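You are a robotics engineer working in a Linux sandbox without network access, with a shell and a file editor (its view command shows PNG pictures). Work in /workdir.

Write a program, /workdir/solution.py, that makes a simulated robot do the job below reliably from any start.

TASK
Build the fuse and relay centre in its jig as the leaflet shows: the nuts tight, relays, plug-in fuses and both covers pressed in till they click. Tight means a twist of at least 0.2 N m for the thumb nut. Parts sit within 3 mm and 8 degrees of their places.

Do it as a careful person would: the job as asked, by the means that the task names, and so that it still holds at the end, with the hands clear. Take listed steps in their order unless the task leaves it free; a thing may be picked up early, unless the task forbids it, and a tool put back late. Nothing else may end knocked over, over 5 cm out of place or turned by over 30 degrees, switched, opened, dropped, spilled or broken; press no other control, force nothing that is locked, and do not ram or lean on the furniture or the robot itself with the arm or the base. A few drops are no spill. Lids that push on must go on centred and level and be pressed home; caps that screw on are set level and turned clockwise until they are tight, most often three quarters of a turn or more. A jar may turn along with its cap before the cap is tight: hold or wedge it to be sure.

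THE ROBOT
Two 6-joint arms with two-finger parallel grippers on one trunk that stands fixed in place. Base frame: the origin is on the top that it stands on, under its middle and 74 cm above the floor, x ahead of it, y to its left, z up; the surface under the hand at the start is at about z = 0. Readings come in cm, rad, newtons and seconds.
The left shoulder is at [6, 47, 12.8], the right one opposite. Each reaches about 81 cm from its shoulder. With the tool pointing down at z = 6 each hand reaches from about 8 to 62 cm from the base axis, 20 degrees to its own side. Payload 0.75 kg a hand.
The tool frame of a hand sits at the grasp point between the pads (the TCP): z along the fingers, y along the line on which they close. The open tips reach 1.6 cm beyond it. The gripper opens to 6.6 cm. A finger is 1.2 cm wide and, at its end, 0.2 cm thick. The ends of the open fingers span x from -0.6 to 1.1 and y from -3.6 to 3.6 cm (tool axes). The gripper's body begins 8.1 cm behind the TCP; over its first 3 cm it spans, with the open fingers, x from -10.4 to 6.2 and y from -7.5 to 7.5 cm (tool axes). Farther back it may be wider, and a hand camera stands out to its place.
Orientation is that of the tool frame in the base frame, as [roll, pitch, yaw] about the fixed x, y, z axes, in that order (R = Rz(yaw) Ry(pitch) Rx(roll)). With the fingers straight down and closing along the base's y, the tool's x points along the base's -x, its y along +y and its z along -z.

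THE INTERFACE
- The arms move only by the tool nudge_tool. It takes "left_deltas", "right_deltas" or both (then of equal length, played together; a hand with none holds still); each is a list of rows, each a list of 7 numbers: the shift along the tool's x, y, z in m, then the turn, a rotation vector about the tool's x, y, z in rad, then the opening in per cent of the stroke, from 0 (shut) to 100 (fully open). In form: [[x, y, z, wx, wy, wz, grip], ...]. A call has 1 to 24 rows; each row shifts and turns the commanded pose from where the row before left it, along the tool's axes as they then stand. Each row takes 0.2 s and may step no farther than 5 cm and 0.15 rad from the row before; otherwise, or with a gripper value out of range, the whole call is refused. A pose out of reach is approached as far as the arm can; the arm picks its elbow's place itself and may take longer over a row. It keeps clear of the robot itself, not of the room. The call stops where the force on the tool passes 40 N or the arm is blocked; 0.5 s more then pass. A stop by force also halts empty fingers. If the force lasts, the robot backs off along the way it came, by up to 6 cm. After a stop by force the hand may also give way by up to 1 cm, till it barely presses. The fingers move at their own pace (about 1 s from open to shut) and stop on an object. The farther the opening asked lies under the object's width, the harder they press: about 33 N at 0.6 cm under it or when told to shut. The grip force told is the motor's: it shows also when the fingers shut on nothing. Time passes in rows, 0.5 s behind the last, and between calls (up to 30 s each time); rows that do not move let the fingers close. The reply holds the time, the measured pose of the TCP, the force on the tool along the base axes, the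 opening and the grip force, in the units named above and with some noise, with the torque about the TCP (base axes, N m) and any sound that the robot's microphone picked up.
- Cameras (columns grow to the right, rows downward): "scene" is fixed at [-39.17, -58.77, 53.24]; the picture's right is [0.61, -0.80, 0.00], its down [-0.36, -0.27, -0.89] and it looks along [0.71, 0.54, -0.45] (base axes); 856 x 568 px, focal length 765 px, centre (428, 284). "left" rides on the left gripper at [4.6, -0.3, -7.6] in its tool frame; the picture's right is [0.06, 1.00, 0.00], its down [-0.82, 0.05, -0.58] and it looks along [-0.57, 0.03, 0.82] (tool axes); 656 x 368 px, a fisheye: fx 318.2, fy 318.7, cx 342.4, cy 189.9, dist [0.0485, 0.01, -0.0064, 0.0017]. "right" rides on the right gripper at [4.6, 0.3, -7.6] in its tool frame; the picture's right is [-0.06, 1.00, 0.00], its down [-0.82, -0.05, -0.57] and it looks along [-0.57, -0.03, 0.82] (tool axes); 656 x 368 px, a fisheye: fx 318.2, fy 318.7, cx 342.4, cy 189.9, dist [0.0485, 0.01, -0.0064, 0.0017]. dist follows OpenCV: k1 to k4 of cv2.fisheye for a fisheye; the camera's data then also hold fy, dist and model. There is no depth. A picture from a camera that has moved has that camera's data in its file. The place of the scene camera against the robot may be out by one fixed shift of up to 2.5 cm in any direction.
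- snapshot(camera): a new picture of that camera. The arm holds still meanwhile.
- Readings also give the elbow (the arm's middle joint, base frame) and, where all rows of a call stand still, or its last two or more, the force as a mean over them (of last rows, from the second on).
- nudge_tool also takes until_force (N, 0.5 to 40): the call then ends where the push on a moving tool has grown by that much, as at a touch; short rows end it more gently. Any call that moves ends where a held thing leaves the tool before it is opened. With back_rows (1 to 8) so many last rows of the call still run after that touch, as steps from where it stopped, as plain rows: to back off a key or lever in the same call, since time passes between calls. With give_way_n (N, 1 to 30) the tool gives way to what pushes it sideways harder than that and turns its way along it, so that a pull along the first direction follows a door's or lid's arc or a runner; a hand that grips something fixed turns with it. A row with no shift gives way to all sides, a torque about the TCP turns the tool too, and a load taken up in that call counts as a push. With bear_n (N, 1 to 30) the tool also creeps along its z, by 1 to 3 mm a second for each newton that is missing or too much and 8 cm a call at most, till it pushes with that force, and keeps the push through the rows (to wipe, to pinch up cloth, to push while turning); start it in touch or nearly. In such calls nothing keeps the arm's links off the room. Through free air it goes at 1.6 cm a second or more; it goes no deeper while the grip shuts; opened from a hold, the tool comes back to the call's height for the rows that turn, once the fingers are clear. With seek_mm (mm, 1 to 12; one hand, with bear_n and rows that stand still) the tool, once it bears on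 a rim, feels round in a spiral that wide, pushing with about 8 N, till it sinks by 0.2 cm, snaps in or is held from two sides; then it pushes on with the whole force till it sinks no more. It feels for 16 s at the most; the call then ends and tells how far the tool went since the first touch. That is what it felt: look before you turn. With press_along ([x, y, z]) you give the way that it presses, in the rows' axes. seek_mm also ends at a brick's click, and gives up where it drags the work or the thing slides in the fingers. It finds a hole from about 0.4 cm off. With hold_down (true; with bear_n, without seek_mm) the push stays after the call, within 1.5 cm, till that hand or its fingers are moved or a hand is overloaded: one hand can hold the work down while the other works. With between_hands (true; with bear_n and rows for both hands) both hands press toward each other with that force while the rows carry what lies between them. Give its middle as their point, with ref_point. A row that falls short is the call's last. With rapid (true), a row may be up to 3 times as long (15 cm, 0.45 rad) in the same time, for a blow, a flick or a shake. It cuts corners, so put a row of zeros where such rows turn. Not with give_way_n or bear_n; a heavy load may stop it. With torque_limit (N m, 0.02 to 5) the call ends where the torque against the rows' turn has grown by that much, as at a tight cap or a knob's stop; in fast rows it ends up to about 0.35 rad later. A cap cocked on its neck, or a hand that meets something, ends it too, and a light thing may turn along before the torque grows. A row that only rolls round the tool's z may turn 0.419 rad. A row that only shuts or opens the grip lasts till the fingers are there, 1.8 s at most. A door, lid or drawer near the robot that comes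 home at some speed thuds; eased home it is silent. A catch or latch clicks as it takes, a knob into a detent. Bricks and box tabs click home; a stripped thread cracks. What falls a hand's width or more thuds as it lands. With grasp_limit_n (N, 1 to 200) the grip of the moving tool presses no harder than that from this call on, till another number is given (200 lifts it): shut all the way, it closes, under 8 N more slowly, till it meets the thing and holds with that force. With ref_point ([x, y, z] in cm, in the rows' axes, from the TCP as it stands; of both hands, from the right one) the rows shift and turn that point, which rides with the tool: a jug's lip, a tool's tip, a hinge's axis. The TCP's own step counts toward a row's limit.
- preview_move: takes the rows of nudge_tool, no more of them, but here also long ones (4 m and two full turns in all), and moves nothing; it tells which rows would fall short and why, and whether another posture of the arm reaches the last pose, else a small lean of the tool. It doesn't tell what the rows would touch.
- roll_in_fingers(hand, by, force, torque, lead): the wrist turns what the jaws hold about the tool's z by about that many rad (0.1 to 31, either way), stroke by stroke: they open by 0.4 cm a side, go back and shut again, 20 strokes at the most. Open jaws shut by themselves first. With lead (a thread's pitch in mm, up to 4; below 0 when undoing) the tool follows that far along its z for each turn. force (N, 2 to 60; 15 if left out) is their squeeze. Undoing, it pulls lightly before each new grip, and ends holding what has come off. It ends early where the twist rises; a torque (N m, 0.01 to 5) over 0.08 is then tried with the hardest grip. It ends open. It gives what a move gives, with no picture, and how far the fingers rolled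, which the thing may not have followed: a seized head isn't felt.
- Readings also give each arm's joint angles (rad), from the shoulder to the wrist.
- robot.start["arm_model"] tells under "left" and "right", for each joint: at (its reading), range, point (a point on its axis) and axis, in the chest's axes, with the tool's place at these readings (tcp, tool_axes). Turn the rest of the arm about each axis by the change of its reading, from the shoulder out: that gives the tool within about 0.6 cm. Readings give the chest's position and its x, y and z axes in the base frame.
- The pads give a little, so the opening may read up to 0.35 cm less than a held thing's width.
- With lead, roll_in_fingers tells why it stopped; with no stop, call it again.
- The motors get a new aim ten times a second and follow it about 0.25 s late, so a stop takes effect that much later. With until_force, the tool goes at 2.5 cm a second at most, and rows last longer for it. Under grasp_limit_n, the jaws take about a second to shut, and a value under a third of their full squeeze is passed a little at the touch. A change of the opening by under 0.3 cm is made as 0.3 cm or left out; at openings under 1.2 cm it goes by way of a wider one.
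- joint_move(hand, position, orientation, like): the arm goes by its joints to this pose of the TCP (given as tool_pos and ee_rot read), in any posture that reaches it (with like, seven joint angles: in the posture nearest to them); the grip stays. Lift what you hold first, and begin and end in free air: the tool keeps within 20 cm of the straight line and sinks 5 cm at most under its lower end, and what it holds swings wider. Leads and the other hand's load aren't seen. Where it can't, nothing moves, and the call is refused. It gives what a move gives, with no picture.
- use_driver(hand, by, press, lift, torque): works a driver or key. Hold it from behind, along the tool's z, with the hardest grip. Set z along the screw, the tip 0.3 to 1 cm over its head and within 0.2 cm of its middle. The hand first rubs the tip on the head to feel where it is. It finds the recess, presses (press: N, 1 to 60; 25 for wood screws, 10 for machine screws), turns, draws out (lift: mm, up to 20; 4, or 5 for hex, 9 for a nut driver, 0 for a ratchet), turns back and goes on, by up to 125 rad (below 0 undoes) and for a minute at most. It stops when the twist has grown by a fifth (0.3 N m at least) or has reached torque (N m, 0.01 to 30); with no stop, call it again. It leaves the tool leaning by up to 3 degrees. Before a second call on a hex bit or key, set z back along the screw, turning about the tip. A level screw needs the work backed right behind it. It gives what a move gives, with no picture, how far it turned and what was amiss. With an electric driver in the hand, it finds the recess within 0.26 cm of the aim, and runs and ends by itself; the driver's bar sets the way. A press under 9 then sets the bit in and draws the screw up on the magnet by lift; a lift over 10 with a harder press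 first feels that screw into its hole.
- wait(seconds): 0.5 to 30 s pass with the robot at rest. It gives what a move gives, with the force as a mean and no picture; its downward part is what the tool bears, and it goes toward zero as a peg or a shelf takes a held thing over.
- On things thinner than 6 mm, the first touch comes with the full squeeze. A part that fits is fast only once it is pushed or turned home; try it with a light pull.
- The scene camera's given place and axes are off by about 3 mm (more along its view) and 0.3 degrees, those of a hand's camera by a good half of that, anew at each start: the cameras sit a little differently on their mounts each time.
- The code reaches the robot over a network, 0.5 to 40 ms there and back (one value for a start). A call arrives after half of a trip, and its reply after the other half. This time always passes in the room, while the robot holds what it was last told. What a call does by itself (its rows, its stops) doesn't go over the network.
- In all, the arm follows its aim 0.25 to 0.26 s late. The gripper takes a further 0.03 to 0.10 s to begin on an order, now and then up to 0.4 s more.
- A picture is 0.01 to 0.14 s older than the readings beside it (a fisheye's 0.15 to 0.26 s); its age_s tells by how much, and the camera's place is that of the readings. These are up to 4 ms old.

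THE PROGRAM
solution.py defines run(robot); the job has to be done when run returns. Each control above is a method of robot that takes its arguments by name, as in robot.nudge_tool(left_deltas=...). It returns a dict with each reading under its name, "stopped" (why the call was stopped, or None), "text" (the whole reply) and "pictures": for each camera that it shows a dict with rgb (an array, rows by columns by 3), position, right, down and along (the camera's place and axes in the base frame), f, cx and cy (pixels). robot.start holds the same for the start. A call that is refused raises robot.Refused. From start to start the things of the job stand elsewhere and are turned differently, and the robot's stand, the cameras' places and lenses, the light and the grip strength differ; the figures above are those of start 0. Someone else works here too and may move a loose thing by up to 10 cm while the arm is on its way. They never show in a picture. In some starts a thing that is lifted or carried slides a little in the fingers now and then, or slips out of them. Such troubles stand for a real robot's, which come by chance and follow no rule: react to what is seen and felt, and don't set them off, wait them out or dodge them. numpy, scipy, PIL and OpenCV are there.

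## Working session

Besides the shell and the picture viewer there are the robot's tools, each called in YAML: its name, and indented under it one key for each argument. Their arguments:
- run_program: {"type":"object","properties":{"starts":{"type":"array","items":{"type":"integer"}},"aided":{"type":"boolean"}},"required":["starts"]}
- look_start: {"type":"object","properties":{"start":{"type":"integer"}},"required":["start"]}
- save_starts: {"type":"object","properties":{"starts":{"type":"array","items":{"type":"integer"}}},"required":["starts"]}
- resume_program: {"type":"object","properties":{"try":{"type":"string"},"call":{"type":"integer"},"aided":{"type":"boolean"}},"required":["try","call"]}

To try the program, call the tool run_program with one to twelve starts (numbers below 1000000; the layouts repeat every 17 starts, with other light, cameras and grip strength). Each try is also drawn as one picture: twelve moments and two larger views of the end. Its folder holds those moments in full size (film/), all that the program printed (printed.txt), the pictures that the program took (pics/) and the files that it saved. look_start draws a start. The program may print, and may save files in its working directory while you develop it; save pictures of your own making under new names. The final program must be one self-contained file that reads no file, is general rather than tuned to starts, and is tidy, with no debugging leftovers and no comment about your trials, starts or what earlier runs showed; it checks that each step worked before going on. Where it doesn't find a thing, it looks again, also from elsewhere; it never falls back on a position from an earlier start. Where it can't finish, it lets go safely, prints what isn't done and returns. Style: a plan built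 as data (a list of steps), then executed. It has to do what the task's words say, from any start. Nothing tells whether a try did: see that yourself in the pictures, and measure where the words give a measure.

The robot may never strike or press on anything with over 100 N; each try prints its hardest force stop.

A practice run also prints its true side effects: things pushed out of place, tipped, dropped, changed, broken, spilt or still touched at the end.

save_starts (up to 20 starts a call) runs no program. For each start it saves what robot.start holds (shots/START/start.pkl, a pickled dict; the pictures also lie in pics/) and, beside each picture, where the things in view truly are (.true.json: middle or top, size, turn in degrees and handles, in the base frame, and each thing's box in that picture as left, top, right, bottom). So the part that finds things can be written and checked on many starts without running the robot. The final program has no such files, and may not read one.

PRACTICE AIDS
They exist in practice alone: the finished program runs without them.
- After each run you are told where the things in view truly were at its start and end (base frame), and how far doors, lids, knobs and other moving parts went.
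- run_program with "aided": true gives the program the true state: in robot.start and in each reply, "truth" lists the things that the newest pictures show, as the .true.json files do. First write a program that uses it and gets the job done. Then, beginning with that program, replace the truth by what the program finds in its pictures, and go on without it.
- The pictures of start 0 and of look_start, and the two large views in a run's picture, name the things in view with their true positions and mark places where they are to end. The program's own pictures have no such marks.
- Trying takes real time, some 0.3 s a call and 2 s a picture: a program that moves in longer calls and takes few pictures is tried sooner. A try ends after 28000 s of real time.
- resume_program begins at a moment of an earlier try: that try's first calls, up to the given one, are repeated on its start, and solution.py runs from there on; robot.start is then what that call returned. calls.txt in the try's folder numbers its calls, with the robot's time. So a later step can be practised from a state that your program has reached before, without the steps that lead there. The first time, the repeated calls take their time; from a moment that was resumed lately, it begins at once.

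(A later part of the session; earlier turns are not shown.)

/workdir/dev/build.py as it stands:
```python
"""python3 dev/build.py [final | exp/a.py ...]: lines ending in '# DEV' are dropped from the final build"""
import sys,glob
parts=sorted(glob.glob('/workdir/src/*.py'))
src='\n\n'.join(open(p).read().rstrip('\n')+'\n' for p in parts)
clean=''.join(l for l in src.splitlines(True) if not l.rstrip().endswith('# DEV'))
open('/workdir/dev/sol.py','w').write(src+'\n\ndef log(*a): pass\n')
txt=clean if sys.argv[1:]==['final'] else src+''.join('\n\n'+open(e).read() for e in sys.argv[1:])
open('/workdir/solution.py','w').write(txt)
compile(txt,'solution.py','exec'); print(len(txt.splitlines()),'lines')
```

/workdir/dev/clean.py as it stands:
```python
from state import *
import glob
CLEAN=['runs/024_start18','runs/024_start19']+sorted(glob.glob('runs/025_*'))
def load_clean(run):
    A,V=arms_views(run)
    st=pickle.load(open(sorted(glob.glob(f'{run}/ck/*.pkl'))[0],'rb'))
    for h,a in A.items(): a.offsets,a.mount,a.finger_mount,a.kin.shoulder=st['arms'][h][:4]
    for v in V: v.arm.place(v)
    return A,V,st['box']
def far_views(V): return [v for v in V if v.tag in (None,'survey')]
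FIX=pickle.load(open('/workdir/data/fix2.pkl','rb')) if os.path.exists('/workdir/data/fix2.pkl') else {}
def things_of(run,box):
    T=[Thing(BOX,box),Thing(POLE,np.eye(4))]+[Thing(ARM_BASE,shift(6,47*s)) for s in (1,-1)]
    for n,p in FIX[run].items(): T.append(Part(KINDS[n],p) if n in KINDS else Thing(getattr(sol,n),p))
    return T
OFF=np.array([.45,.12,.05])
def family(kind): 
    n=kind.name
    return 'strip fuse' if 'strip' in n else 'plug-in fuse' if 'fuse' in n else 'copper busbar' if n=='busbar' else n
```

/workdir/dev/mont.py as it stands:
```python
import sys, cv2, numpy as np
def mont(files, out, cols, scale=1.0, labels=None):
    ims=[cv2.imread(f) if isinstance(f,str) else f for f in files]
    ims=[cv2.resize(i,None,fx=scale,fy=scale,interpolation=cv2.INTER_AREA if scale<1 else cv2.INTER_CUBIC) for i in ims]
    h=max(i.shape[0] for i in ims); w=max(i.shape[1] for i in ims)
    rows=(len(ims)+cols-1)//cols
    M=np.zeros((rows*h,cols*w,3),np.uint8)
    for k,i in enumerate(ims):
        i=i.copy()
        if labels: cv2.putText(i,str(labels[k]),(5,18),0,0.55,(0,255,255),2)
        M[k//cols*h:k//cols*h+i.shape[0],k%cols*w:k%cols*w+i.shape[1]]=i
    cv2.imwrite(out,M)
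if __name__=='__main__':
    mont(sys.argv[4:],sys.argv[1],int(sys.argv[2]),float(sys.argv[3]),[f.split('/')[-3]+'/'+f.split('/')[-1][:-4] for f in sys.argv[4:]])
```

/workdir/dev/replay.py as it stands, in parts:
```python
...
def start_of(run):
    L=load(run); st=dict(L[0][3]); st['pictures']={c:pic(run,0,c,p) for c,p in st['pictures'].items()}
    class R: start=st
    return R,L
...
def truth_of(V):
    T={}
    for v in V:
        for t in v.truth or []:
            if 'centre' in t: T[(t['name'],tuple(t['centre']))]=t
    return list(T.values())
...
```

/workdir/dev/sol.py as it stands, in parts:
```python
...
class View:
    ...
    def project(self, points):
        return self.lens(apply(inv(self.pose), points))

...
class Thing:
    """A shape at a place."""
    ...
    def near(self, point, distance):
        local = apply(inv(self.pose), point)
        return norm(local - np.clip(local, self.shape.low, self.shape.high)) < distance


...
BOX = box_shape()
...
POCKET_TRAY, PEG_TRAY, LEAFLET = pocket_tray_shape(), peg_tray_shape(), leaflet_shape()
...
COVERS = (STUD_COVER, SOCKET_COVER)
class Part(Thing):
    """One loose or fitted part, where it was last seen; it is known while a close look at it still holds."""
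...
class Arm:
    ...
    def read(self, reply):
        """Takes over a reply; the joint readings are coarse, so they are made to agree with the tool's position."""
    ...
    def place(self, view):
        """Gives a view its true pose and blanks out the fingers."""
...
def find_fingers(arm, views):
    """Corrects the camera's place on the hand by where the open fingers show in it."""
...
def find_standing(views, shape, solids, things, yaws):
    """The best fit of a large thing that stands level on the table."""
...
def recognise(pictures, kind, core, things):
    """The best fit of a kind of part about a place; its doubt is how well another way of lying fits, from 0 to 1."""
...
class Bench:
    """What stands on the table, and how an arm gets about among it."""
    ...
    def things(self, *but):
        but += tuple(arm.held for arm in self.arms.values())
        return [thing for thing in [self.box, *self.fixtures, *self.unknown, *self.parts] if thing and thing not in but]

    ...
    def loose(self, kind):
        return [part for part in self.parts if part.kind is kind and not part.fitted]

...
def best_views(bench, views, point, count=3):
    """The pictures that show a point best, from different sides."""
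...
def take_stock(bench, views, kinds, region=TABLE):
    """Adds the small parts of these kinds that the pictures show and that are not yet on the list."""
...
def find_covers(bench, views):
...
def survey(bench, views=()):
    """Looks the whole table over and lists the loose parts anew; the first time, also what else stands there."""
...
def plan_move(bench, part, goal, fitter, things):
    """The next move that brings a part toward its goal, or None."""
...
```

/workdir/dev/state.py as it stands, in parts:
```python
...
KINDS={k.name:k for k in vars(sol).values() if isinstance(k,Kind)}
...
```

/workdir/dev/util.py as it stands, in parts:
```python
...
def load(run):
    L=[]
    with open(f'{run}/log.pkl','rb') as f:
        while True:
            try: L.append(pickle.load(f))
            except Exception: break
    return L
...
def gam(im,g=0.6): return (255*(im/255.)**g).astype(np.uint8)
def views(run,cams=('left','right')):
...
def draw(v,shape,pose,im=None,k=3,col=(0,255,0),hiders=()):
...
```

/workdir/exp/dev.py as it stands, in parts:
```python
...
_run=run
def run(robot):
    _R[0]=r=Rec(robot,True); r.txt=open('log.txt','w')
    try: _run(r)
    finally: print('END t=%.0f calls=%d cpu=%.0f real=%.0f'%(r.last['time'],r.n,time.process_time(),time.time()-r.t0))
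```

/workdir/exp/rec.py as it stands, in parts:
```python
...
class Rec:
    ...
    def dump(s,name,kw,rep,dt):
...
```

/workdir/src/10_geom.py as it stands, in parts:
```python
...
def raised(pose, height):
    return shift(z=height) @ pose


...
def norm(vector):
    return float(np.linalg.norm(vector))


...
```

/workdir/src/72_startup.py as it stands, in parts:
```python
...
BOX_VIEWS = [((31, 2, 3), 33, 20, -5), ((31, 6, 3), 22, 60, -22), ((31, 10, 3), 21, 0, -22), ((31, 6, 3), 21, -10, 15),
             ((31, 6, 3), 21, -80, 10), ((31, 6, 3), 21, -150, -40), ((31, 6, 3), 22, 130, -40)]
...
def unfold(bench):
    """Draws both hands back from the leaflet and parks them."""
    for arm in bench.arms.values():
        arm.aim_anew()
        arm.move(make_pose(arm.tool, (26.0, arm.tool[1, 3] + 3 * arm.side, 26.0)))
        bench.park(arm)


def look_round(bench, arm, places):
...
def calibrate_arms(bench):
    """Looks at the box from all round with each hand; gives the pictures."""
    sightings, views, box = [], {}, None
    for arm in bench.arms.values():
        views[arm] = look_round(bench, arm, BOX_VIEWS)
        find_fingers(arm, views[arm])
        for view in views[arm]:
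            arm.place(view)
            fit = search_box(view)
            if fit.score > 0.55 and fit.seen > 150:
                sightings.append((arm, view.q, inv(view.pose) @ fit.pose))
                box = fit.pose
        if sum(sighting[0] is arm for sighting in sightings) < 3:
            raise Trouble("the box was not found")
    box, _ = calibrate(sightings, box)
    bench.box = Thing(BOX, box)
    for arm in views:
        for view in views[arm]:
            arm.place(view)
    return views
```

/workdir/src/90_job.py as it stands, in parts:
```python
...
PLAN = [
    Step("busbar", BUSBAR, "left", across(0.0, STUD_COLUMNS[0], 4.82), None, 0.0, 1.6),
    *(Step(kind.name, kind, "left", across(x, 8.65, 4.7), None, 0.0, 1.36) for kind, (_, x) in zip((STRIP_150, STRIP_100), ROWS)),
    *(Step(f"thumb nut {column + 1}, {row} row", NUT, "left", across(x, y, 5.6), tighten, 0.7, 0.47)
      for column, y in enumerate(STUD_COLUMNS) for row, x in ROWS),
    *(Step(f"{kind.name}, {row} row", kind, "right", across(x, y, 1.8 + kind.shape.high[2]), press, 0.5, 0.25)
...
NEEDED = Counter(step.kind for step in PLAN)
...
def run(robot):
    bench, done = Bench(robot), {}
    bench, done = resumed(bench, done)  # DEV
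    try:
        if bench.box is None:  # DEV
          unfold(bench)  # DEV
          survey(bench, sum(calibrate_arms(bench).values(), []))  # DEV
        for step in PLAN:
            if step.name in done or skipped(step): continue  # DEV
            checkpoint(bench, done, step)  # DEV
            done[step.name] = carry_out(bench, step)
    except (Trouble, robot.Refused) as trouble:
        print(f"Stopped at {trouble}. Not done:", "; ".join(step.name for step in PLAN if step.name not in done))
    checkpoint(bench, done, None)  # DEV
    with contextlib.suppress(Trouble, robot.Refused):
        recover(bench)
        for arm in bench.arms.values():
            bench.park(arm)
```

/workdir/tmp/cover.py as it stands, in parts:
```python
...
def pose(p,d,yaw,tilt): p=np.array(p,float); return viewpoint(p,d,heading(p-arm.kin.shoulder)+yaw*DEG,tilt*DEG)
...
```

```bash
cd /workdir; python3 - <<'EOF'
def sub(p,a,b,n=1):
    s=open(p).read(); assert a in s,(p,a); open(p,'w').write(s.replace(a,b,n))
sub('src/90_job.py','''        if bench.box is None:  # DEV
          unfold(bench)  # DEV
          survey(bench, sum(calibrate_arms(bench).values(), []))  # DEV
''','''        get_ready(bench)
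''')
sub('src/90_job.py','''def run(robot):''','''def get_ready(bench):
    if bench.box: return  # DEV
    unfold(bench)
    survey(bench, calibrate_arms(bench))


def run(robot):''')
sub('src/72_startup.py','''    sightings, views, box = [], {}, None
    for arm in bench.arms.values():
        views[arm] = look_round(bench, arm, BOX_VIEWS)
        find_fingers(arm, views[arm])
        for view in views[arm]:''','''    sightings, views, box = [], {}, None
    for arm in bench.arms.values():
        views[arm] = look_round(bench, arm, BOX_VIEWS)
        find_fingers(arm, views[arm])
        for view in views[arm]:''')
sub('src/72_startup.py','''            arm.place(view)
    return views''','''            arm.place(view)
    return sum(views.values(), [])''')
EOF
python3 dev/build.py exp/rec.py exp/dev.py
cat > dev/tplan.py <<'EOF'
from clean import *
import time
def bench_of(run):
    f='data/stock_%s.pkl'%run.split('start')[1]
    R,L=start_of(run); b=Bench(R); A,V,box=load_clean(run); b.arms=A; b.box=Thing(BOX,box)
    if not os.path.exists(f):
        t=time.time(); views=far_views(V); b.unknown=[]
        for shape, yaws in ((POCKET_TRAY, range(-90, 90, 3)), (PEG_TRAY, range(-90, 90, 3)), (LEAFLET, range(-40, 41, 2))):
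            b.fixtures.append(Thing(shape, find_standing(views, shape, shape.solids[:1], b.things(), yaws).pose))
        find_covers(b,views); t1=time.time(); take_stock(b,views,[k for k in NEEDED if k not in COVERS]); t2=time.time()
        far=[(p.kind.name,p.pose.copy()) for p in b.parts]
        for p in b.parts:
            if p.kind in COVERS: continue
            cl=[v for v in V if v.tag and v.tag[0]=='close' and v.tag[1]==family(p.kind) and norm(np.array(v.tag[2])[:2]-p.pose[:2,3])<2.5]
            if len(cl)>=2:
                fit=recognise(cl[:3],p.kind,p.core,b.things(p))
                if fit.score>0.35: p.pose,p.score=fit.pose,fit.score
        print(run,'t %.0f %.0f'%(t1-t,t2-t1),'missing',[(k.name,n-sum(p.kind is k for p in b.parts)) for k,n in NEEDED.items() if sum(p.kind is k for p in b.parts)<n])
        pickle.dump(([t.pose for t in b.fixtures[3:]],[(p.kind.name,p.pose,p.score) for p in b.parts]),open(f,'wb'))
    fx,ps=pickle.load(open(f,'rb')); b.unknown=[]
    b.fixtures=b.fixtures[:3]+[Thing(s,p) for s,p in zip((POCKET_TRAY,PEG_TRAY,LEAFLET),fx)]
    b.parts=[Part(KINDS[n],p,s) for n,p,s in ps]
    return b,V
if __name__=='__main__':
  for run in [r for r in CLEAN if len(sys.argv)<2 or r.split('start')[1] in sys.argv[1:]]:
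    b,V=bench_of(run); t=time.time(); out=[]
    for step in PLAN:
        arm=b.arms[step.hand]; goal=raised(b.box.pose@step.place,step.travel); s=''
        c=b.loose(step.kind)
        if not c: out.append('?'); continue
        p=min(c,key=lambda p:norm(p.core-arm.kin.shoulder)); p0=p.pose
        for k in range(4):
            m=plan_move(b,p,goal,arm,b.things(p))
            if m is None: s+='X'; break
            s+=('F%.1f'%m.cost if m.final else 's' if m.take.arm is arm else 'h'); p.pose=m.put.pose
            if m.final: break
        if 'F' not in s or len(s)>5: print('  ',step.name,s,p0[:3,3].round(1),'up',p0[2,:3].round(2))
        p.pose=b.box.pose@step.place; p.fitted=True; out.append(s)
    print(run[-2:],' '.join(out),'%.0fs'%(time.time()-t),flush=True)
EOF
export OMP_NUM_THREADS=1 OPENBLAS_NUM_THREADS=1; timeout 550 python3 dev/tplan.py 18 19 20 2>&1 | tail -30 & timeout 550 python3 dev/tplan.py 21 22 23 2>&1 | tail -30; wait
```

```text
2193 lines
runs/025_start21 t 8 23 missing []
   busbar X [19.8 41.   0.6] up [0. 0. 1.]
   30 A fuse, far row X [21.2 -9.3  0.4] up [-1.   -0.01  0.  ]
21 X F0.3 F0.5 F0.1 F0.2 sF0.1 F0.5 sF1.5 sF1.6 sF1.6 sF1.8 sF2.1 sF2.2 sF2.1 F2.0 X sF2.0 F0.1 F0.1 8s
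runs/025_start22 t 8 25 missing []
22 F0.4 F0.5 F0.3 sF0.1 F0.2 F0.2 F0.2 F1.5 sF1.6 sF1.7 hF2.0 sF2.0 F2.8 sF2.0 sF2.1 sF2.0 sF2.1 F0.1 F0.2 8s
runs/025_start23 t 8 21 missing []
   100 A strip fuse ssss [28.4 35.   0.9] up [-0.   -0.09 -1.  ]
   20 A fuse, far row X [ 36.9 -27.2   0.4] up [-1.    0.02 -0.  ]
23 F0.8 F0.4 ssss sF0.1 F0.2 F0.1 sF0.1 sF1.5 F2.3 F2.3 F1.8 X sF2.0 sF1.9 sF2.0 sF1.9 sF1.9 F0.1 F0.0 13s
runs/024_start18 t 8 21 missing []
18 F0.8 F1.6 F0.2 sF0.1 F0.1 F0.1 sF0.1 sF1.6 sF1.7 F2.0 F2.5 sF2.1 sF2.2 sF2.0 sF2.1 F1.9 F2.5 F0.1 F0.1 8s
runs/024_start19 t 8 26 missing []
19 F0.8 F0.2 F0.6 sF0.2 F0.2 sF0.1 F0.2 sF1.5 sF1.6 sF1.7 F2.6 sF2.0 sF2.1 sF2.0 F1.6 sF2.0 sF2.1 F0.1 F0.1 13s
runs/025_start20 t 8 22 missing [('100 A strip fuse', 1)]
20 F0.6 F0.9 ? F2.8 F0.1 F0.2 F0.1 sF1.5 sF1.6 sF1.6 hF2.0 F2.4 F2.8 sF2.0 sF2.1 sF2.0 sF2.1 F0.1 F0.1 6s
```

```bash
cd /workdir; export OMP_NUM_THREADS=1 OPENBLAS_NUM_THREADS=1; (python3 dev/tplan.py 24 26 27 28 29 30 > tmp/plan2.txt 2>&1 &)
```

```text
(no output)
```

run_program:
  starts: [0]
  aided: true

```text
start 0: the program ran to its end; ended at 902 s after 670 calls; force stops 0; side effects: fc relay2 is still touched; picture: runs/027_start0/film.png
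truly, at the start (base frame, cm): copper busbar middle [37.4, 42.6, 2.0], turned -53.0 degrees; strip fuse middle [18.1, 18.9, 0.7], turned -57.0 degrees; strip fuse middle [43.0, 19.3, 0.7], turned 100.0 degrees; power relay middle [40.2, -13.2, 1.5], turned 21.0 degrees; power relay middle [17.6, -14.7, 1.3], turned -61.0 degrees; micro relay middle [20.9, -5.7, 0.8], turned -111.0 degrees; micro relay middle [9.3, -3.5, 0.8], turned 91.0 degrees; plug-in fuse middle [44.0, -12.0, 0.5], turned 33.0 degrees; plug-in fuse middle [42.6, 6.3, 0.5], turned 58.0 degrees; plug-in fuse middle [40.8, 0.0, 0.5], turned -20.0 degrees; plug-in fuse middle [15.9, -5.3, 0.5], turned -105.0 degrees; plug-in fuse middle [4.8, -21.7, 0.5], turned -119.0 degrees; plug-in fuse middle [35.1, -18.1, 0.5], turned -27.0 degrees; thumb nut middle [41.4, 31.9, 1.9], turned 162.0 degrees; thumb nut middle [33.9, 48.7, 1.1], turned -123.0 degrees; thumb nut middle [9.7, 25.7, 1.1], turned -129.0 degrees
truly, at the end (base frame, cm): copper busbar middle [30.5, 14.1, 4.7], turned -90.0 degrees; strip fuse middle [33.1, 11.5, 4.6], turned -90.0 degrees; strip fuse middle [27.9, 11.6, 4.6], turned 89.0 degrees; power relay middle [40.2, -13.2, 1.5], turned 21.0 degrees; power relay middle [33.1, 3.4, 14.3], turned -89.0 degrees; micro relay middle [20.9, -5.7, 0.8], turned -111.0 degrees; micro relay middle [9.3, -3.5, 0.8], turned 91.0 degrees; plug-in fuse middle [44.0, -12.0, 0.5], turned 33.0 degrees; plug-in fuse middle [42.6, 6.3, 0.5], turned 58.0 degrees; plug-in fuse middle [40.8, 0.0, 0.5], turned -20.0 degrees; plug-in fuse middle [15.9, -5.3, 0.5], turned -105.0 degrees; plug-in fuse middle [4.8, -21.7, 0.5], turned -119.0 degrees; plug-in fuse middle [35.1, -18.1, 0.5], turned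 -27.0 degrees; thumb nut middle [33.1, 9.1, 5.5], turned 70.0 degrees; thumb nut middle [28.0, 14.2, 5.5], turned 60.0 degrees; thumb nut middle [33.2, 14.2, 5.5], turned -134.0 degrees
157   TROUBLE 150 A strip fuse it is no longer where it was
420   TROUBLE thumb nut 1, near row the nut is not on its stud
526   TROUBLE thumb nut 2, far row the nut is not on its stud
657   TROUBLE power relay, far row it does not lie in the fingers as planned
659   TROUBLE power relay, far row there is no place to lay it down
661   TROUBLE power relay, far row there is no place to lay it down
662   TROUBLE power relay, far row there is no place to lay it down
663   TROUBLE power relay, far row there is no place to lay it down
664   TROUBLE power relay, far row there is no place to lay it down
665   TROUBLE power relay, far row there is no place to lay it down
666   TROUBLE power relay, far row there is no place to lay it down
667   TROUBLE power relay, far row there is no place to lay it down
668   TROUBLE power relay, far row there is no place to lay it down
Stopped at power relay, far row: there is no place to lay it down. Not done: power relay, far row; power relay, near row; micro relay, far row; micro relay, near row; 20 A fuse, far row; 30 A fuse, near row; 40 A fuse, far row; 20 A fuse, near row; 30 A fuse, far row; 60 A fuse, near row; stud cover; socket cover
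END t=902 calls=670 cpu=63 real=1366
```

```bash
cd /workdir; cat tmp/plan2.txt; cut -c1-150 runs/027_start0/log.txt | sed -n '1,140p'
```

```text
runs/025_start24 t 8 22 missing []
   30 A fuse, near row X [ 17.5 -40.    0.6] up [-1.    0.   -0.01]
   60 A fuse, near row X [ 65.1 -32.5  -0. ] up [-1.    0.01 -0.05]
24 F1.1 F0.2 F0.2 sF0.1 F0.2 F0.2 F0.2 F1.6 F1.6 sF1.7 sF1.8 sF2.0 X sF2.0 sF2.1 sF1.9 X F0.1 F0.1 7s
runs/025_start26 t 7 19 missing []
26 F0.6 F0.2 F0.9 F0.1 F0.2 sF0.1 F0.1 F1.6 F2.7 sF1.7 F2.6 sF2.0 sF2.1 sF2.0 sF2.1 sF2.0 F2.8 F0.1 F0.5 5s
runs/025_start27 t 7 19 missing []
27 F0.3 F0.2 F0.2 sF0.1 F0.1 F0.1 F0.2 F1.6 sF1.7 sF1.7 sF1.8 sF2.1 sF2.2 sF2.1 sF2.1 sF1.9 sF2.0 F0.1 F0.1 8s
runs/025_start28 t 7 20 missing []
   30 A fuse, far row X [ 60.2 -34.9   0.6] up [-1.    0.   -0.01]
28 F0.4 F0.2 F1.9 F0.1 F0.1 F0.2 F0.1 F1.3 sF1.6 sF1.6 F2.3 sF1.9 sF2.0 sF1.9 sF2.0 X F2.0 F0.1 F0.1 6s
runs/025_start29 t 7 20 missing []
   60 A fuse, near row X [ 29.  -17.6   0.5] up [-1.    0.01 -0.02]
29 F0.4 sF0.2 F1.1 F0.2 sF0.1 F0.2 F0.1 sF1.5 sF1.6 sF1.7 sF1.8 sF2.0 sF2.1 sF2.0 sF2.1 sF2.0 X F0.0 F0.1 9s
runs/025_start30 t 7 18 missing []
   150 A strip fuse ssss [13.6 13.3  0.8] up [-0.    0.99 -0.13]
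30 F0.3 ssss F0.8 F0.2 F0.1 F0.2 F0.2 F0.6 sF1.7 F1.7 sF1.7 sF1.9 sF2.0 sF1.9 F2.0 sF1.9 sF1.9 F0.1 F0.1 11s
 109   stock stud cover [57.4 42.1  2.2] score 0.38
 109   stock socket cover [ 56.3 -31.4   1.7] score 0.35
 109   stock 30 A fuse [41.1  0.3  0.6] merit 0.97 score 0.58
 109   stock 30 A fuse [16.7 -4.6  0.4] merit 0.96 score 0.59
 109   stock 20 A fuse [43.   6.   0.6] merit 0.96 score 0.59
 109   stock 20 A fuse [ 44.2 -12.2   0.5] merit 0.93 score 0.58
 109   stock thumb nut [41.7 32.   2.7] merit 0.92 score 0.83
 109   stock thumb nut [36.9 22.3  1.6] merit 0.92 score 0.86
 109   stock 40 A fuse [  5.8 -21.1   0.4] merit 0.92 score 0.74
 109   stock thumb nut [10.2 25.6  1.7] merit 0.91 score 0.82
 109   stock 60 A fuse [ 35.4 -17.7   0.5] merit 0.91 score 0.66
 109   stock micro relay [21.8 -5.2  0.7] merit 0.90 score 0.57
 109   stock thumb nut [34.  48.8  1.4] merit 0.82 score 0.88
 109   stock 150 A strip fuse [18.7 18.9  0.9] merit 0.82 score 0.69
 109   stock busbar [37.5 42.7  1.9] merit 0.81 score 0.65
 109   stock power relay [ 40.6 -13.2   1.6] merit 0.80 score 0.73
 109   stock power relay [ 18.1 -14.2   1.3] merit 0.77 score 0.68
 109   stock micro relay [10.1 -3.9  0.9] merit 0.76 score 0.60
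 109   stock 100 A strip fuse [43.4 19.6  1.1] merit 0.75 score 0.73
 110 CKPT busbar t=192 cpu=40 real=226
 116   examine busbar 2 [37.63 42.65  2.15] up [-0.23  0.16  0.96] score 0.62 doubt 0.51 odd 0.00
 116   move True left cost 0.79 tilts 16 0 width 1.78 [31.2 14.   6.1]
 119    last look 0.62 (was 0.62) seen 206 [0.11 0.11 0.01]
 125    at grip [ 0.    0.04 -0.13] [0.7 0.1 3.3]
 126    shut 1.73 1.78 [ 0.03  0.07 -0.09]
 130    in hand 0.64 seen 113 [-0.011  0.054  0.008 -0.002  0.013 -0.006]
 130    box 0.77 seen 548 [ 0.032  0.067  0.027  0.002 -0.     0.002]
 136    in hand 0.67 seen 111 [ 0.     0.006 -0.02   0.     0.001 -0.   ]
 136    box 0.79 seen 519 [ 0.035  0.055  0.01   0.001 -0.001  0.002]
 136    over its place [ 0.14  0.01 -0.43] [ 0.  -0.   0.1]
 139    entered [ 0.01  0.06 -1.19] [ 0.7 -3.4  2.9]
 142    seated [ 0.08  0.08 -0.  ] [ 0.6 -1.5 11.5]
 147    box 0.72 seen 764 [ 0.031  0.144  0.012  0.002 -0.002  0.001]
 147    measure busbar [-0.04 -0.08 -0.06] angle 0.2 score 0.64 seen 178
 148 CKPT 150 A strip fuse t=231 cpu=45 real=280
 154   examine 150 A strip fuse 2 [18.72 18.86  0.55] up [-0.   -0.01  1.  ] score 0.69 doubt 0.68 odd 0.00
 154   move True left cost 0.18 tilts 1 0 width 1.62 [33.8 11.4  5.8]
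 157    last look 0.02 (was 0.69) seen 105 [ 0.06 -0.05  0.  ]
 157   TROUBLE 150 A strip fuse it is no longer where it was
 165   examine 150 A strip fuse 2 [20.55 19.02  0.77] up [ 0.1   0.08 -0.99] score 0.06 doubt 0.99 odd 0.00
 177   stock 150 A strip fuse [11.9 19.4  0.6] merit 0.75 score 0.66
 183   examine 150 A strip fuse 2 [12.04 19.27  0.51] up [-0.01 -0.01  1.  ] score 0.65 doubt 0.68 odd 0.00
 183   move True left cost 0.19 tilts 1 0 width 1.62 [33.8 11.4  5.8]
 186    last look 0.62 (was 0.65) seen 106 [0.02 0.04 0.1 ]
 192    at grip [-0.03 -0.04 -0.04] [ 0.4 -1.7  2.5]
 193    shut 1.59 1.62 [-0.02 -0.07  0.06]
 197    in hand 0.71 seen 81 [-0.002  0.072 -0.07   0.     0.009 -0.001]
 197    box 0.76 seen 283 [ 0.028  0.046 -0.049 -0.    -0.006  0.002]
 203    in hand 0.72 seen 81 [ 0.007  0.005  0.098 -0.     0.002  0.001]
 203    box 0.80 seen 260 [ 0.052  0.03  -0.079 -0.002 -0.001  0.001]
 203    over its place [ 0.09 -0.08 -0.33] [-0.5  0.1  0.2]
 206    entered [-0.04  0.13 -1.03] [ 3.4 -6.7 -0.1]
 209    seated [-0.06  0.09 -0.14] [ 0.7 -1.2 10.5]
 214    box 0.82 seen 570 [ 0.067  0.063 -0.052 -0.002 -0.001 -0.001]
 214    measure 150 A strip fuse [ 0.06 -0.01  0.12] angle 1.3 score 0.68 seen 89
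 215 CKPT 100 A strip fuse t=302 cpu=51 real=370
 221   examine 100 A strip fuse 2 [43.6  19.57  0.75] up [-0.    0.02  1.  ] score 0.70 doubt 0.74 odd 0.00
 224   examine 100 A strip fuse 3 [43.6  19.55  0.76] up [-0.01  0.03  1.  ] score 0.70 doubt 0.73 odd 0.00
 224   move True left cost 0.22 tilts 2 0 width 1.62 [28.6 11.4  5.8]
 227    last look 0.63 (was 0.70) seen 106 [0.03 0.01 0.05]
 233    at grip [-0.02  0.06 -0.14] [ 1.8 -1.2  2.1]
 234    shut 1.59 1.62 [-0.01  0.06 -0.08]
 238    in hand 0.77 seen 82 [-0.014  0.073  0.038 -0.001  0.016  0.002]
 238    box 0.84 seen 304 [ 0.044 -0.005 -0.081 -0.001 -0.001  0.   ]
 244    in hand 0.74 seen 82 [ 0.001  0.007  0.01  -0.    -0.    -0.002]
 244    box 0.82 seen 309 [ 0.076 -0.025 -0.088 -0.002 -0.001  0.001]
 244    over its place [ 0.12  0.04 -0.22] [0.1 0.  0.3]
 247    entered [-0.01  0.09 -0.83] [ 0.1 -0.3  3. ]
 250    seated [-0.    0.15 -0.08] [ 2.  -1.6 14.8]
 255    box 0.81 seen 570 [ 0.084  0.012 -0.019 -0.001 -0.001  0.001]
 255    measure 100 A strip fuse [ 0.05 -0.1   0.05] angle 1.0 score 0.70 seen 84
 256 CKPT thumb nut 1, far row t=342 cpu=54 real=426
 262   examine thumb nut 2 [10.22 25.54  1.48] up [ 0.02 -0.03  1.  ] score 0.89 doubt 0.52 odd 0.00
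 262   move True left cost 0.18 tilts 2 0 width 2.6 [33.8 14.3  7.9]
 265    last look 0.83 (was 0.89) seen 61 [-0.05 -0.01 -0.03]
 271    at grip [ 0.02 -0.03  0.03] [-0.2 -1.3  3.2]
 272    shut 2.48 2.6 [-0.04 -0.09  0.13]
 276    in hand 0.75 seen 43 [-0.113  0.074 -0.011 -0.     0.025 -0.   ]
 276    box 0.63 seen 191 [-0.016 -0.016 -0.16   0.009 -0.002 -0.001]
 282    in hand 0.82 seen 44 [-0.01   0.019  0.005  0.     0.002 -0.   ]
 282    box 0.58 seen 153 [ 0.053 -0.009 -0.092 -0.    -0.003  0.003]
 282    over its place [ 0.03 -0.06 -0.28] [-1.  -0.2  0.4]
 285    entered [-0.17  0.03 -0.74] [ 2.4 -1.3 16.7]
 286    felt [ 0.03  0.1  -0.04] [-1.9  2.9 -0.8] stopped in row 12 (left hand): it sank and bears again, or is held from two sides; the commanded pos
 286    seated [ 0.03  0.1  -0.04] [-1.9  2.9 -0.8]
 291    box 0.58 seen 266 [-0.042 -0.041  0.03  -0.011  0.001  0.002]
 291    measure thumb nut 1, far row [-0.01 -0.13  0.8 ] angle 0.9 score 0.85 seen 61
 295    box 0.70 seen 193 [-0.059  0.13   0.007  0.001  0.006 -0.002]
 300    at nut [ 0.02  0.03 -0.12] [ 0.8 -1.6  2.7] 0.02
 303    stroke 0 [0.14 0.13 0.25] [-0.4  1.5  0. ] 0.08 2.43
 307    stroke 1 [0.08 0.13 0.36] [ 0.3 -1.   1.2] 0.07 2.44
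 311    stroke 2 [0.14 0.12 0.48] [-2.9  2.7 -1.8] 0.07 2.48
 315    stroke 3 [0.14 0.1  0.51] [-1.4  2.8 -0.7] 0.0 2.48
 319    stroke 4 [0.17 0.12 0.54] [ 2.4 -2.5  1. ] 0.04 2.44
 323    stroke 5 [0.14 0.11 0.58] [ 0.1 -1.7  0.1] 0.02 2.46
 327    stroke 6 [0.15 0.12 0.65] [ 1.2 -1.3 -0.4] 0.03 2.44
 331    stroke 7 [0.17 0.13 0.67] [-0.1  0.  -0.3] 0.02 2.48
 335    stop 8 [0.23 0.1  0.63] [-2.5  3.5  0. ] [-0.19 -0.06 -0.29] stopped in row 6 (left hand): the torque grew by the amount asked; the commanded 
 337    twists [np.float64(0.42), np.float64(0.36)]
 340 CKPT thumb nut 1, near row t=461 cpu=55 real=620
 347   examine thumb nut 2 [34.08 48.84  1.5 ] up [-0.04  0.03  1.  ] score 0.83 doubt 0.50 odd 0.00
 347   move True left cost 0.13 tilts 3 0 width 2.6 [28.6 14.3  7.9]
 350    last look 0.83 (was 0.83) seen 61 [ 0.06 -0.01  0.07]
 356    at grip [-0.07  0.   -0.11] [ 0.3 -0.2  2.4]
 357    shut 2.44 2.6 [-0.03 -0.01 -0.03]
 361    in hand 0.80 seen 43 [-0.013  0.074 -0.028  0.     0.026 -0.   ]
 361    box 0.82 seen 479 [-0.001 -0.045  0.052 -0.001 -0.001 -0.   ]
 367    in hand 0.81 seen 44 [ 0.001  0.008 -0.008  0.     0.005 -0.   ]
 367    box 0.75 seen 260 [ 0.02  -0.014  0.057 -0.004 -0.002  0.001]
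 367    over its place [-0.06  0.14 -0.39] [-0.1  0.3  0.1]
 370    entered [-0.16  0.02 -0.55] [-0.9 -0.5 14.3]
 371    felt [0.1  0.15 0.12] [-2.2  2.7  0.1] stopped in row 12 (left hand): it sank and bears again, or is held from two sides; the commanded pose i
 371    seated [0.1  0.15 0.12] [-2.2  2.7  0.1]
 376    box 0.78 seen 404 [-0.022 -0.023  0.048 -0.003 -0.002  0.002]
 376    measure thumb nut 1, near row [-0.   -0.09  0.66] angle 0.8 score 0.86 seen 61
 380    box 0.70 seen 291 [-0.029  0.103 -0.055 -0.001  0.002  0.   ]
 385    at nut [-0.03 -0.    0.07] [ 0.8 -1.6  2.9] 0.01
 388    stroke 0 [0.33 0.14 0.34] [-2.3 -1.2  0.4] -0.01 2.48
 392    stroke 1 [0.37 0.13 0.5 ] [-1.5 -2.   7.7] 0.02 2.48
 396    stroke 2 [0.41 0.14 0.65] [-2.1 -3.1  3.9] 0.02 2.44
 400    stroke 3 [0.38 0.12 0.7 ] [-1.6 -2.6  4.7] 0.0 2.44
 404    stroke 4 [0.37 0.15 0.78] [-1.9 -1.9 -0.5] 0.03 2.44
 409    stroke 5 [0.25 0.19 0.22] [ 1.6 -3.  -0.3] 0.02 2.46
 413    stroke 6 [ 0.22  0.16 -0.07] [ 1.2 -3.1  0. ] 0.04 2.48
 417    stroke 7 [-0.04  0.14 -0.18] [ 3.1 -6.1 -5.9] 0.03 2.42
 420   TROUBLE thumb nut 1, near row the nut is not on its stud
 425    box 0.63 seen 127 [-0.22   0.038 -0.09  -0.004 -0.002 -0.002]
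 425    measure thumb nut 1, near row [ 0.02 -0.11  0.11] angle 0.9 score 0.87 seen 60
 428    box 0.70 seen 289 [-0.051  0.108 -0.058 -0.001 -0.004  0.   ]
 433    at nut [-0.06  0.05 -0.17] [ 0.9 -0.6  2.4] 0.0
 436    stop 0 [-0.02  0.19  0.04] [-0.7  3.   0.2] [ 0.15 -0.14 -0.09] stopped in row 7 (left hand): the torque grew by the amount asked; the command
 444    twists [np.float64(0.18), np.float64(0.24), np.float64(0.26), np.float64(0.25), np.float64(0.29), np.float64(0.33), np.float64(0.33), np.float
 447 CKPT thumb nut 2, far row t=606 cpu=57 real=871
 454   examine thumb nut 2 [41.82 32.22  2.3 ] up [0.05 0.01 1.  ] score 0.79 doubt 0.55 odd 0.00
 454   move True left cost 0.17 tilts 3 0 width 2.6 [33.8  9.2  7.9]
 457    last look 0.80 (was 0.79) seen 61 [ 0.04 -0.13  0.03]
 463    at grip [ 0.07  0.01 -0.  ] [0.5 0.2 2.4]
 464    shut 2.46 2.6 [0.12 0.02 0.07]
 468    in hand 0.79 seen 42 [-0.032  0.072 -0.092 -0.     0.02  -0.   ]
 468    box 0.66 seen 326 [ 0.06  -0.053  0.013 -0.    -0.005 -0.003]
```

```bash
cd /workdir; cut -c1-170 runs/027_start0/log.txt | sed -n '141,260p' | grep -v "box 0\.\|no place"; python3 dev/show.py 027 2 1.0 652 656 657; cat dev/show.py
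```

```text
 474    in hand 0.81 seen 43 [ 0.008  0.014 -0.018  0.     0.005 -0.   ]
 474    over its place [ 0.02  0.09 -0.35] [0.  0.  0.3]
 477    entered [ 0.    0.03 -0.05] [-1.9 -0.2  2.4]
 478    seated [0.03 0.07 0.03] [ 0.6 -4.2 12. ]
 483    measure thumb nut 2, far row [ 0.01 -0.06  0.6 ] angle 0.6 score 0.86 seen 61
 491    at nut [ 0.01 -0.08  0.26] [ 2.3 -1.3  2.6] 0.02
 494    stroke 0 [0.36 0.17 0.44] [-3.6  1.3  0.6] 0.02 2.48
 498    stroke 1 [0.38 0.18 0.55] [-1.5 -1.9  0.1] -0.01 2.44
 502    stroke 2 [0.46 0.18 0.66] [-2.5 -0.8  1.2] 0.0 2.44
 506    stroke 3 [0.51 0.15 0.74] [-0.9 -3.4  0. ] 0.03 2.44
 510    stroke 4 [0.4  0.14 0.71] [-3.1 -0.3  0.8] 0.02 2.46
 514    stroke 5 [0.43 0.16 0.77] [-0.7 -2.5 -0.3] 0.01 2.48
 518    stroke 6 [0.45 0.17 0.81] [-2.  -1.4  0.6] 0.04 2.48
 523    stroke 7 [0.42 0.11 0.13] [ 0.4 -2.5 -6.7] 0.04 2.46
 526   TROUBLE thumb nut 2, far row the nut is not on its stud
 531    measure thumb nut 2, far row [-0.   -0.07  0.03] angle 0.4 score 0.89 seen 60
 539    at nut [-0.02 -0.02  0.02] [ 1.7 -1.1  2.1] 0.02
 542    stop 0 [0.06 0.21 0.25] [-0.9  0.   0.9] [ 0.07  0.08 -0.33] stopped in row 6 (left hand): the torque grew by the amount asked; the commanded pose is now the meas
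 545    twists [np.float64(0.27), np.float64(0.38), np.float64(0.38)]
 548 CKPT thumb nut 2, near row t=740 cpu=59 real=1095
 555   examine thumb nut 2 [37.06 22.45  1.47] up [-0.01  0.04  1.  ] score 0.84 doubt 0.51 odd 0.00
 555   move True left cost 0.15 tilts 2 0 width 2.6 [28.6  9.2  7.9]
 558    last look 0.86 (was 0.84) seen 61 [ 0.01 -0.1   0.06]
 564    at grip [-0.01  0.06  0.03] [ 1.  -1.1  2.4]
 565    shut 2.48 2.6 [ 0.03 -0.01  0.16]
 569    in hand 0.81 seen 43 [-0.045  0.072 -0.022 -0.     0.026 -0.   ]
 575    in hand 0.81 seen 44 [-0.005  0.011  0.005 -0.     0.008 -0.   ]
 575    over its place [ 0.06 -0.02 -0.37] [-0.4  0.8  0.2]
 578    entered [ 0.    0.05 -0.07] [-1.9 -0.3  5. ]
 579    seated [-0.01  0.05 -0.07] [-3.4  5.2  0.7]
 584    measure thumb nut 2, near row [ 0.01 -0.06  0.71] angle 0.3 score 0.86 seen 61
 592    at nut [-0.02  0.06  0.09] [ 0.9 -1.2  3.5] -0.0
 595    stroke 0 [0.1  0.11 0.47] [-2.1  2.9 -1.2] 0.03 2.44
 599    stroke 1 [0.17 0.12 0.63] [ 0.7 -4.1  0. ] 0.05 2.46
 603    stroke 2 [0.17 0.12 0.68] [-1.8  3.9 -0.2] 0.01 2.48
 607    stroke 3 [0.19 0.11 0.76] [ 2.7 -5.6  0. ] 0.04 2.48
 611    stroke 4 [0.17 0.09 0.76] [-0.8  3.8  0.8] 0.02 2.44
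 615    stroke 5 [0.18 0.1  0.78] [-0.9  0.6  0.6] 0.04 2.44
 619    stroke 6 [0.15 0.12 0.77] [-1.4  1.   0. ] 0.08 2.43
 623    stroke 7 [0.16 0.09 0.8 ] [-0.4  0.1 -0.4] 0.01 2.46
 627    stop 8 [0.05 0.14 0.77] [-0.9  1.2 -1. ] [-0.24  0.04 -0.25] stopped in row 6 (left hand): the torque grew by the amount asked; the commanded pose is now the meas
 632    twists [np.float64(0.18), np.float64(0.3), np.float64(0.32), np.float64(0.39), np.float64(0.41)]
 635 CKPT power relay, far row t=856 cpu=60 real=1320
 643   examine power relay 2 [ 18.06 -14.06   1.3 ] up [-1.    0.    0.01] score 0.64 doubt 0.66 odd 0.00
 643   move True right cost 1.81 tilts 44 45 width 2.78 [33.8  2.5  5.2]
 646    last look 0.80 (was 0.64) seen 68 [ 0.07 -0.05  0.04]
 652    at grip [-0.17 -0.02 -0.09] [-0.2  0.9  2.3]
 653    shut 2.68 2.78 [-0.16 -0.01 -0.06]
 657    in hand 0.26 seen 44 [ 0.098  0.001  0.051  0.     0.029 -0.001]
 657   TROUBLE power relay, far row it does not lie in the fingers as planned
 669 CKPT end t=901 cpu=63 real=1364
import sys; sys.path.insert(0,'/workdir/dev')
from util import *
import glob
run=glob.glob(f'/workdir/runs/{sys.argv[1]}*')[0]; cols=int(sys.argv[2]); sc=float(sys.argv[3])
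fs=[glob.glob(f'{run}/im/{int(n):04d}_*.png')[0] for n in sys.argv[4:]]
mont([gam(cv2.imread(f),0.7)[::-1,::-1].copy() for f in fs],'/workdir/tmp/m.png',cols,sc,[f[-14:-4] for f in fs])Traceback (most recent call last):
  File "/workdir/dev/show.py", line 5, in <module>
    fs=[glob.glob(f'{run}/im/{int(n):04d}_*.png')[0] for n in sys.argv[4:]]
        ~~~~~~~~~~~~~~~~~~~~~~~~~~~~~~~~~~~~~~~~~^^^
IndexError: list index out of range
```

```bash
cd /workdir; cat > dev/show.py <<'EOF'
"""python3 dev/show.py RUN cols scale n... : the pictures taken at or just before these calls"""
import sys; sys.path.insert(0,'/workdir/dev')
from util import *
import glob
run=glob.glob(f'/workdir/runs/{sys.argv[1]}*')[0]; cols=int(sys.argv[2]); sc=float(sys.argv[3])
al=sorted(glob.glob(f'{run}/im/*.png'))
fs=[[f for f in al if int(os.path.basename(f)[:4])<=int(n)][-1] for n in sys.argv[4:]]
mont([gam(cv2.imread(f),0.7)[::-1,::-1].copy() for f in fs],'/workdir/tmp/m.png',cols,sc,[os.path.basename(f)[:-4] for f in fs])
EOF
python3 dev/show.py 027 2 1.0 646 657 282 531
```

```text
(no output)
```

View /workdir/tmp/m.png

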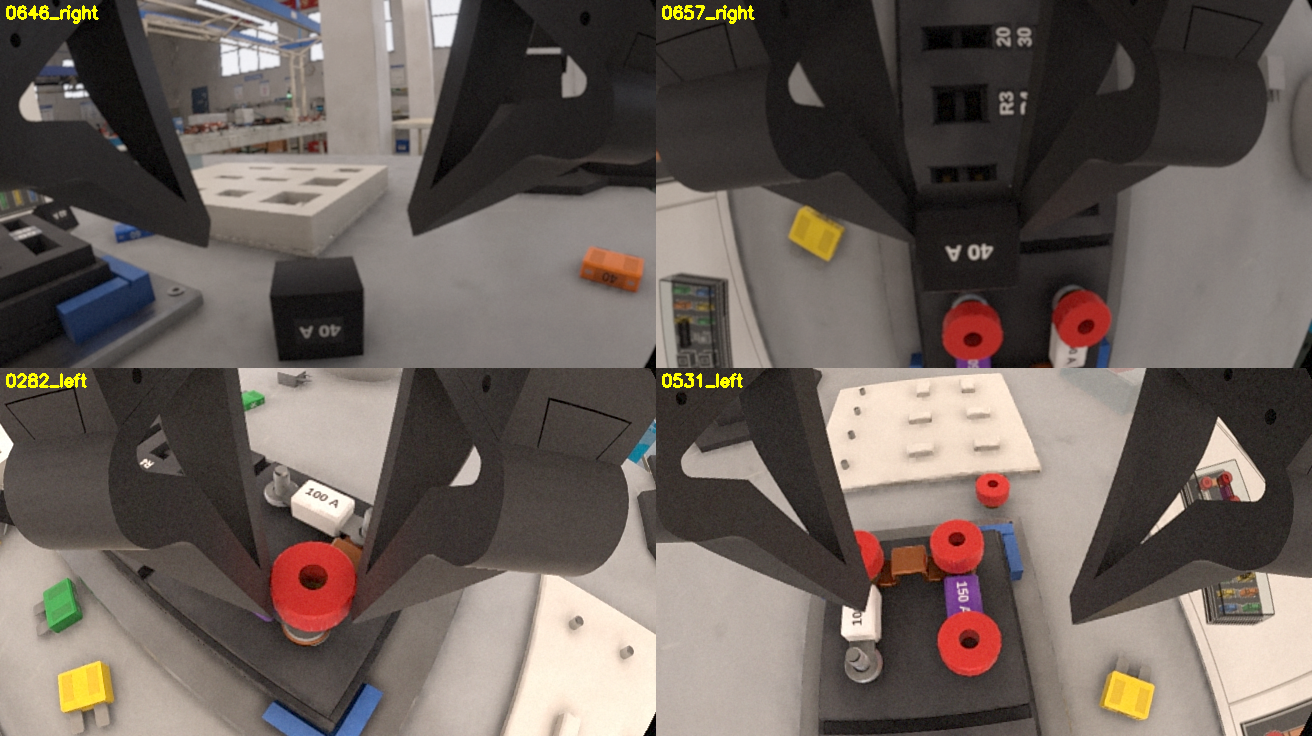

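```bash
cd /workdir; export OMP_NUM_THREADS=1 OPENBLAS_NUM_THREADS=1; cat > tmp/h1.py <<'EOF'
import sys; sys.path.insert(0,'/workdir/dev')
from tplan import *
cases=[(21,(19.8,41)),(21,(21.2,-9.3)),(23,(28.4,35)),(23,(36.9,-27.2)),(24,(17.5,-40)),(24,(65.1,-32.5)),(28,(60.2,-34.9)),(29,(29,-17.6)),(30,(13.6,13.3))]
ims=[];labs=[]
for s,xy in cases:
    run=[r for r in CLEAN if r.endswith('start%d'%s)][0]; b,V=bench_of(run)
    p=min(b.parts,key=lambda p:norm(p.pose[:2,3]-xy))
    tr=min(truth_of(V),key=lambda t:norm(np.array(t['centre'][:2])-xy)); print(s,p.kind.name,p.pose[:3,3],tr)
    v=best_views(b,V,p.core,1)[0]
    im=None
    for t in b.things():
        if t.near(p.core,8) and hasattr(t.shape,'points'): im=draw(v,t.shape,t.pose,im,2,(0,255,0) if t is p else (255,0,255))
    c=(v.project(p.core)*2).astype(int); im=cv2.copyMakeBorder(im,220,220,220,220,0)
    ims.append(im[c[1]+60:c[1]+380,c[0]:c[0]+440][::-1,::-1].copy()); labs.append('%d %s'%(s,p.kind.name))
mont(ims,'tmp/m.png',3,1.0,labs)
EOF
python3 tmp/h1.py
```

```text
21 busbar [19.801 40.964  0.615] {'name': 'copper busbar', 'centre': [20.2, 40.6, 0.7], 'size': [2.0, 7.2, 1.4], 'yaw': -109.0, 'tilt': 0, 'foot_top_z': [0.0, 1.4]}
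21 30 A fuse [21.15  -9.335  0.416] {'name': 'plug-in fuse', 'centre': [20.6, -9.8, 0.5], 'size': [0.9, 2.9, 3.4], 'yaw': -125.0, 'tilt': 90, 'foot_top_z': [0.0, 0.9]}
23 100 A strip fuse [28.355 34.996  0.942] {'name': 'strip fuse', 'centre': [28.8, 34.9, 1.0], 'size': [6.9, 1.8, 1.4], 'yaw': 172.0, 'tilt': 31, 'foot_top_z': [0.0, 2.1]}
23 20 A fuse [ 36.907 -27.221   0.44 ] {'name': 'plug-in fuse', 'centre': [36.8, -27.4, 0.5], 'size': [0.9, 2.9, 3.4], 'yaw': -173.0, 'tilt': 90, 'foot_top_z': [0.0, 0.9]}
24 30 A fuse [ 17.524 -39.996   0.608] {'name': 'plug-in fuse', 'centre': [17.0, -39.4, 0.5], 'size': [0.9, 2.9, 3.4], 'yaw': -91.0, 'tilt': 90, 'foot_top_z': [0.0, 0.9]}
24 60 A fuse [ 65.126 -32.497  -0.009] {'name': 'plug-in fuse', 'centre': [64.7, -32.4, 0.5], 'size': [0.9, 2.9, 3.4], 'yaw': 92.0, 'tilt': 90, 'foot_top_z': [0.0, 0.9]}
28 30 A fuse [ 60.171 -34.928   0.567] {'name': 'plug-in fuse', 'centre': [59.8, -34.4, 0.5], 'size': [0.9, 2.9, 3.4], 'yaw': 70.0, 'tilt': 90, 'foot_top_z': [0.0, 0.9]}
29 60 A fuse [ 29.03  -17.615   0.54 ] {'name': 'plug-in fuse', 'centre': [29.2, -17.7, 0.5], 'size': [0.9, 2.9, 3.4], 'yaw': -10.0, 'tilt': 90, 'foot_top_z': [0.0, 0.9]}
30 150 A strip fuse [13.565 13.326  0.816] {'name': 'strip fuse', 'centre': [13.2, 13.4, 0.9], 'size': [6.9, 1.8, 1.4], 'yaw': 172.0, 'tilt': 93, 'foot_top_z': [0.0, 1.8]}
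```

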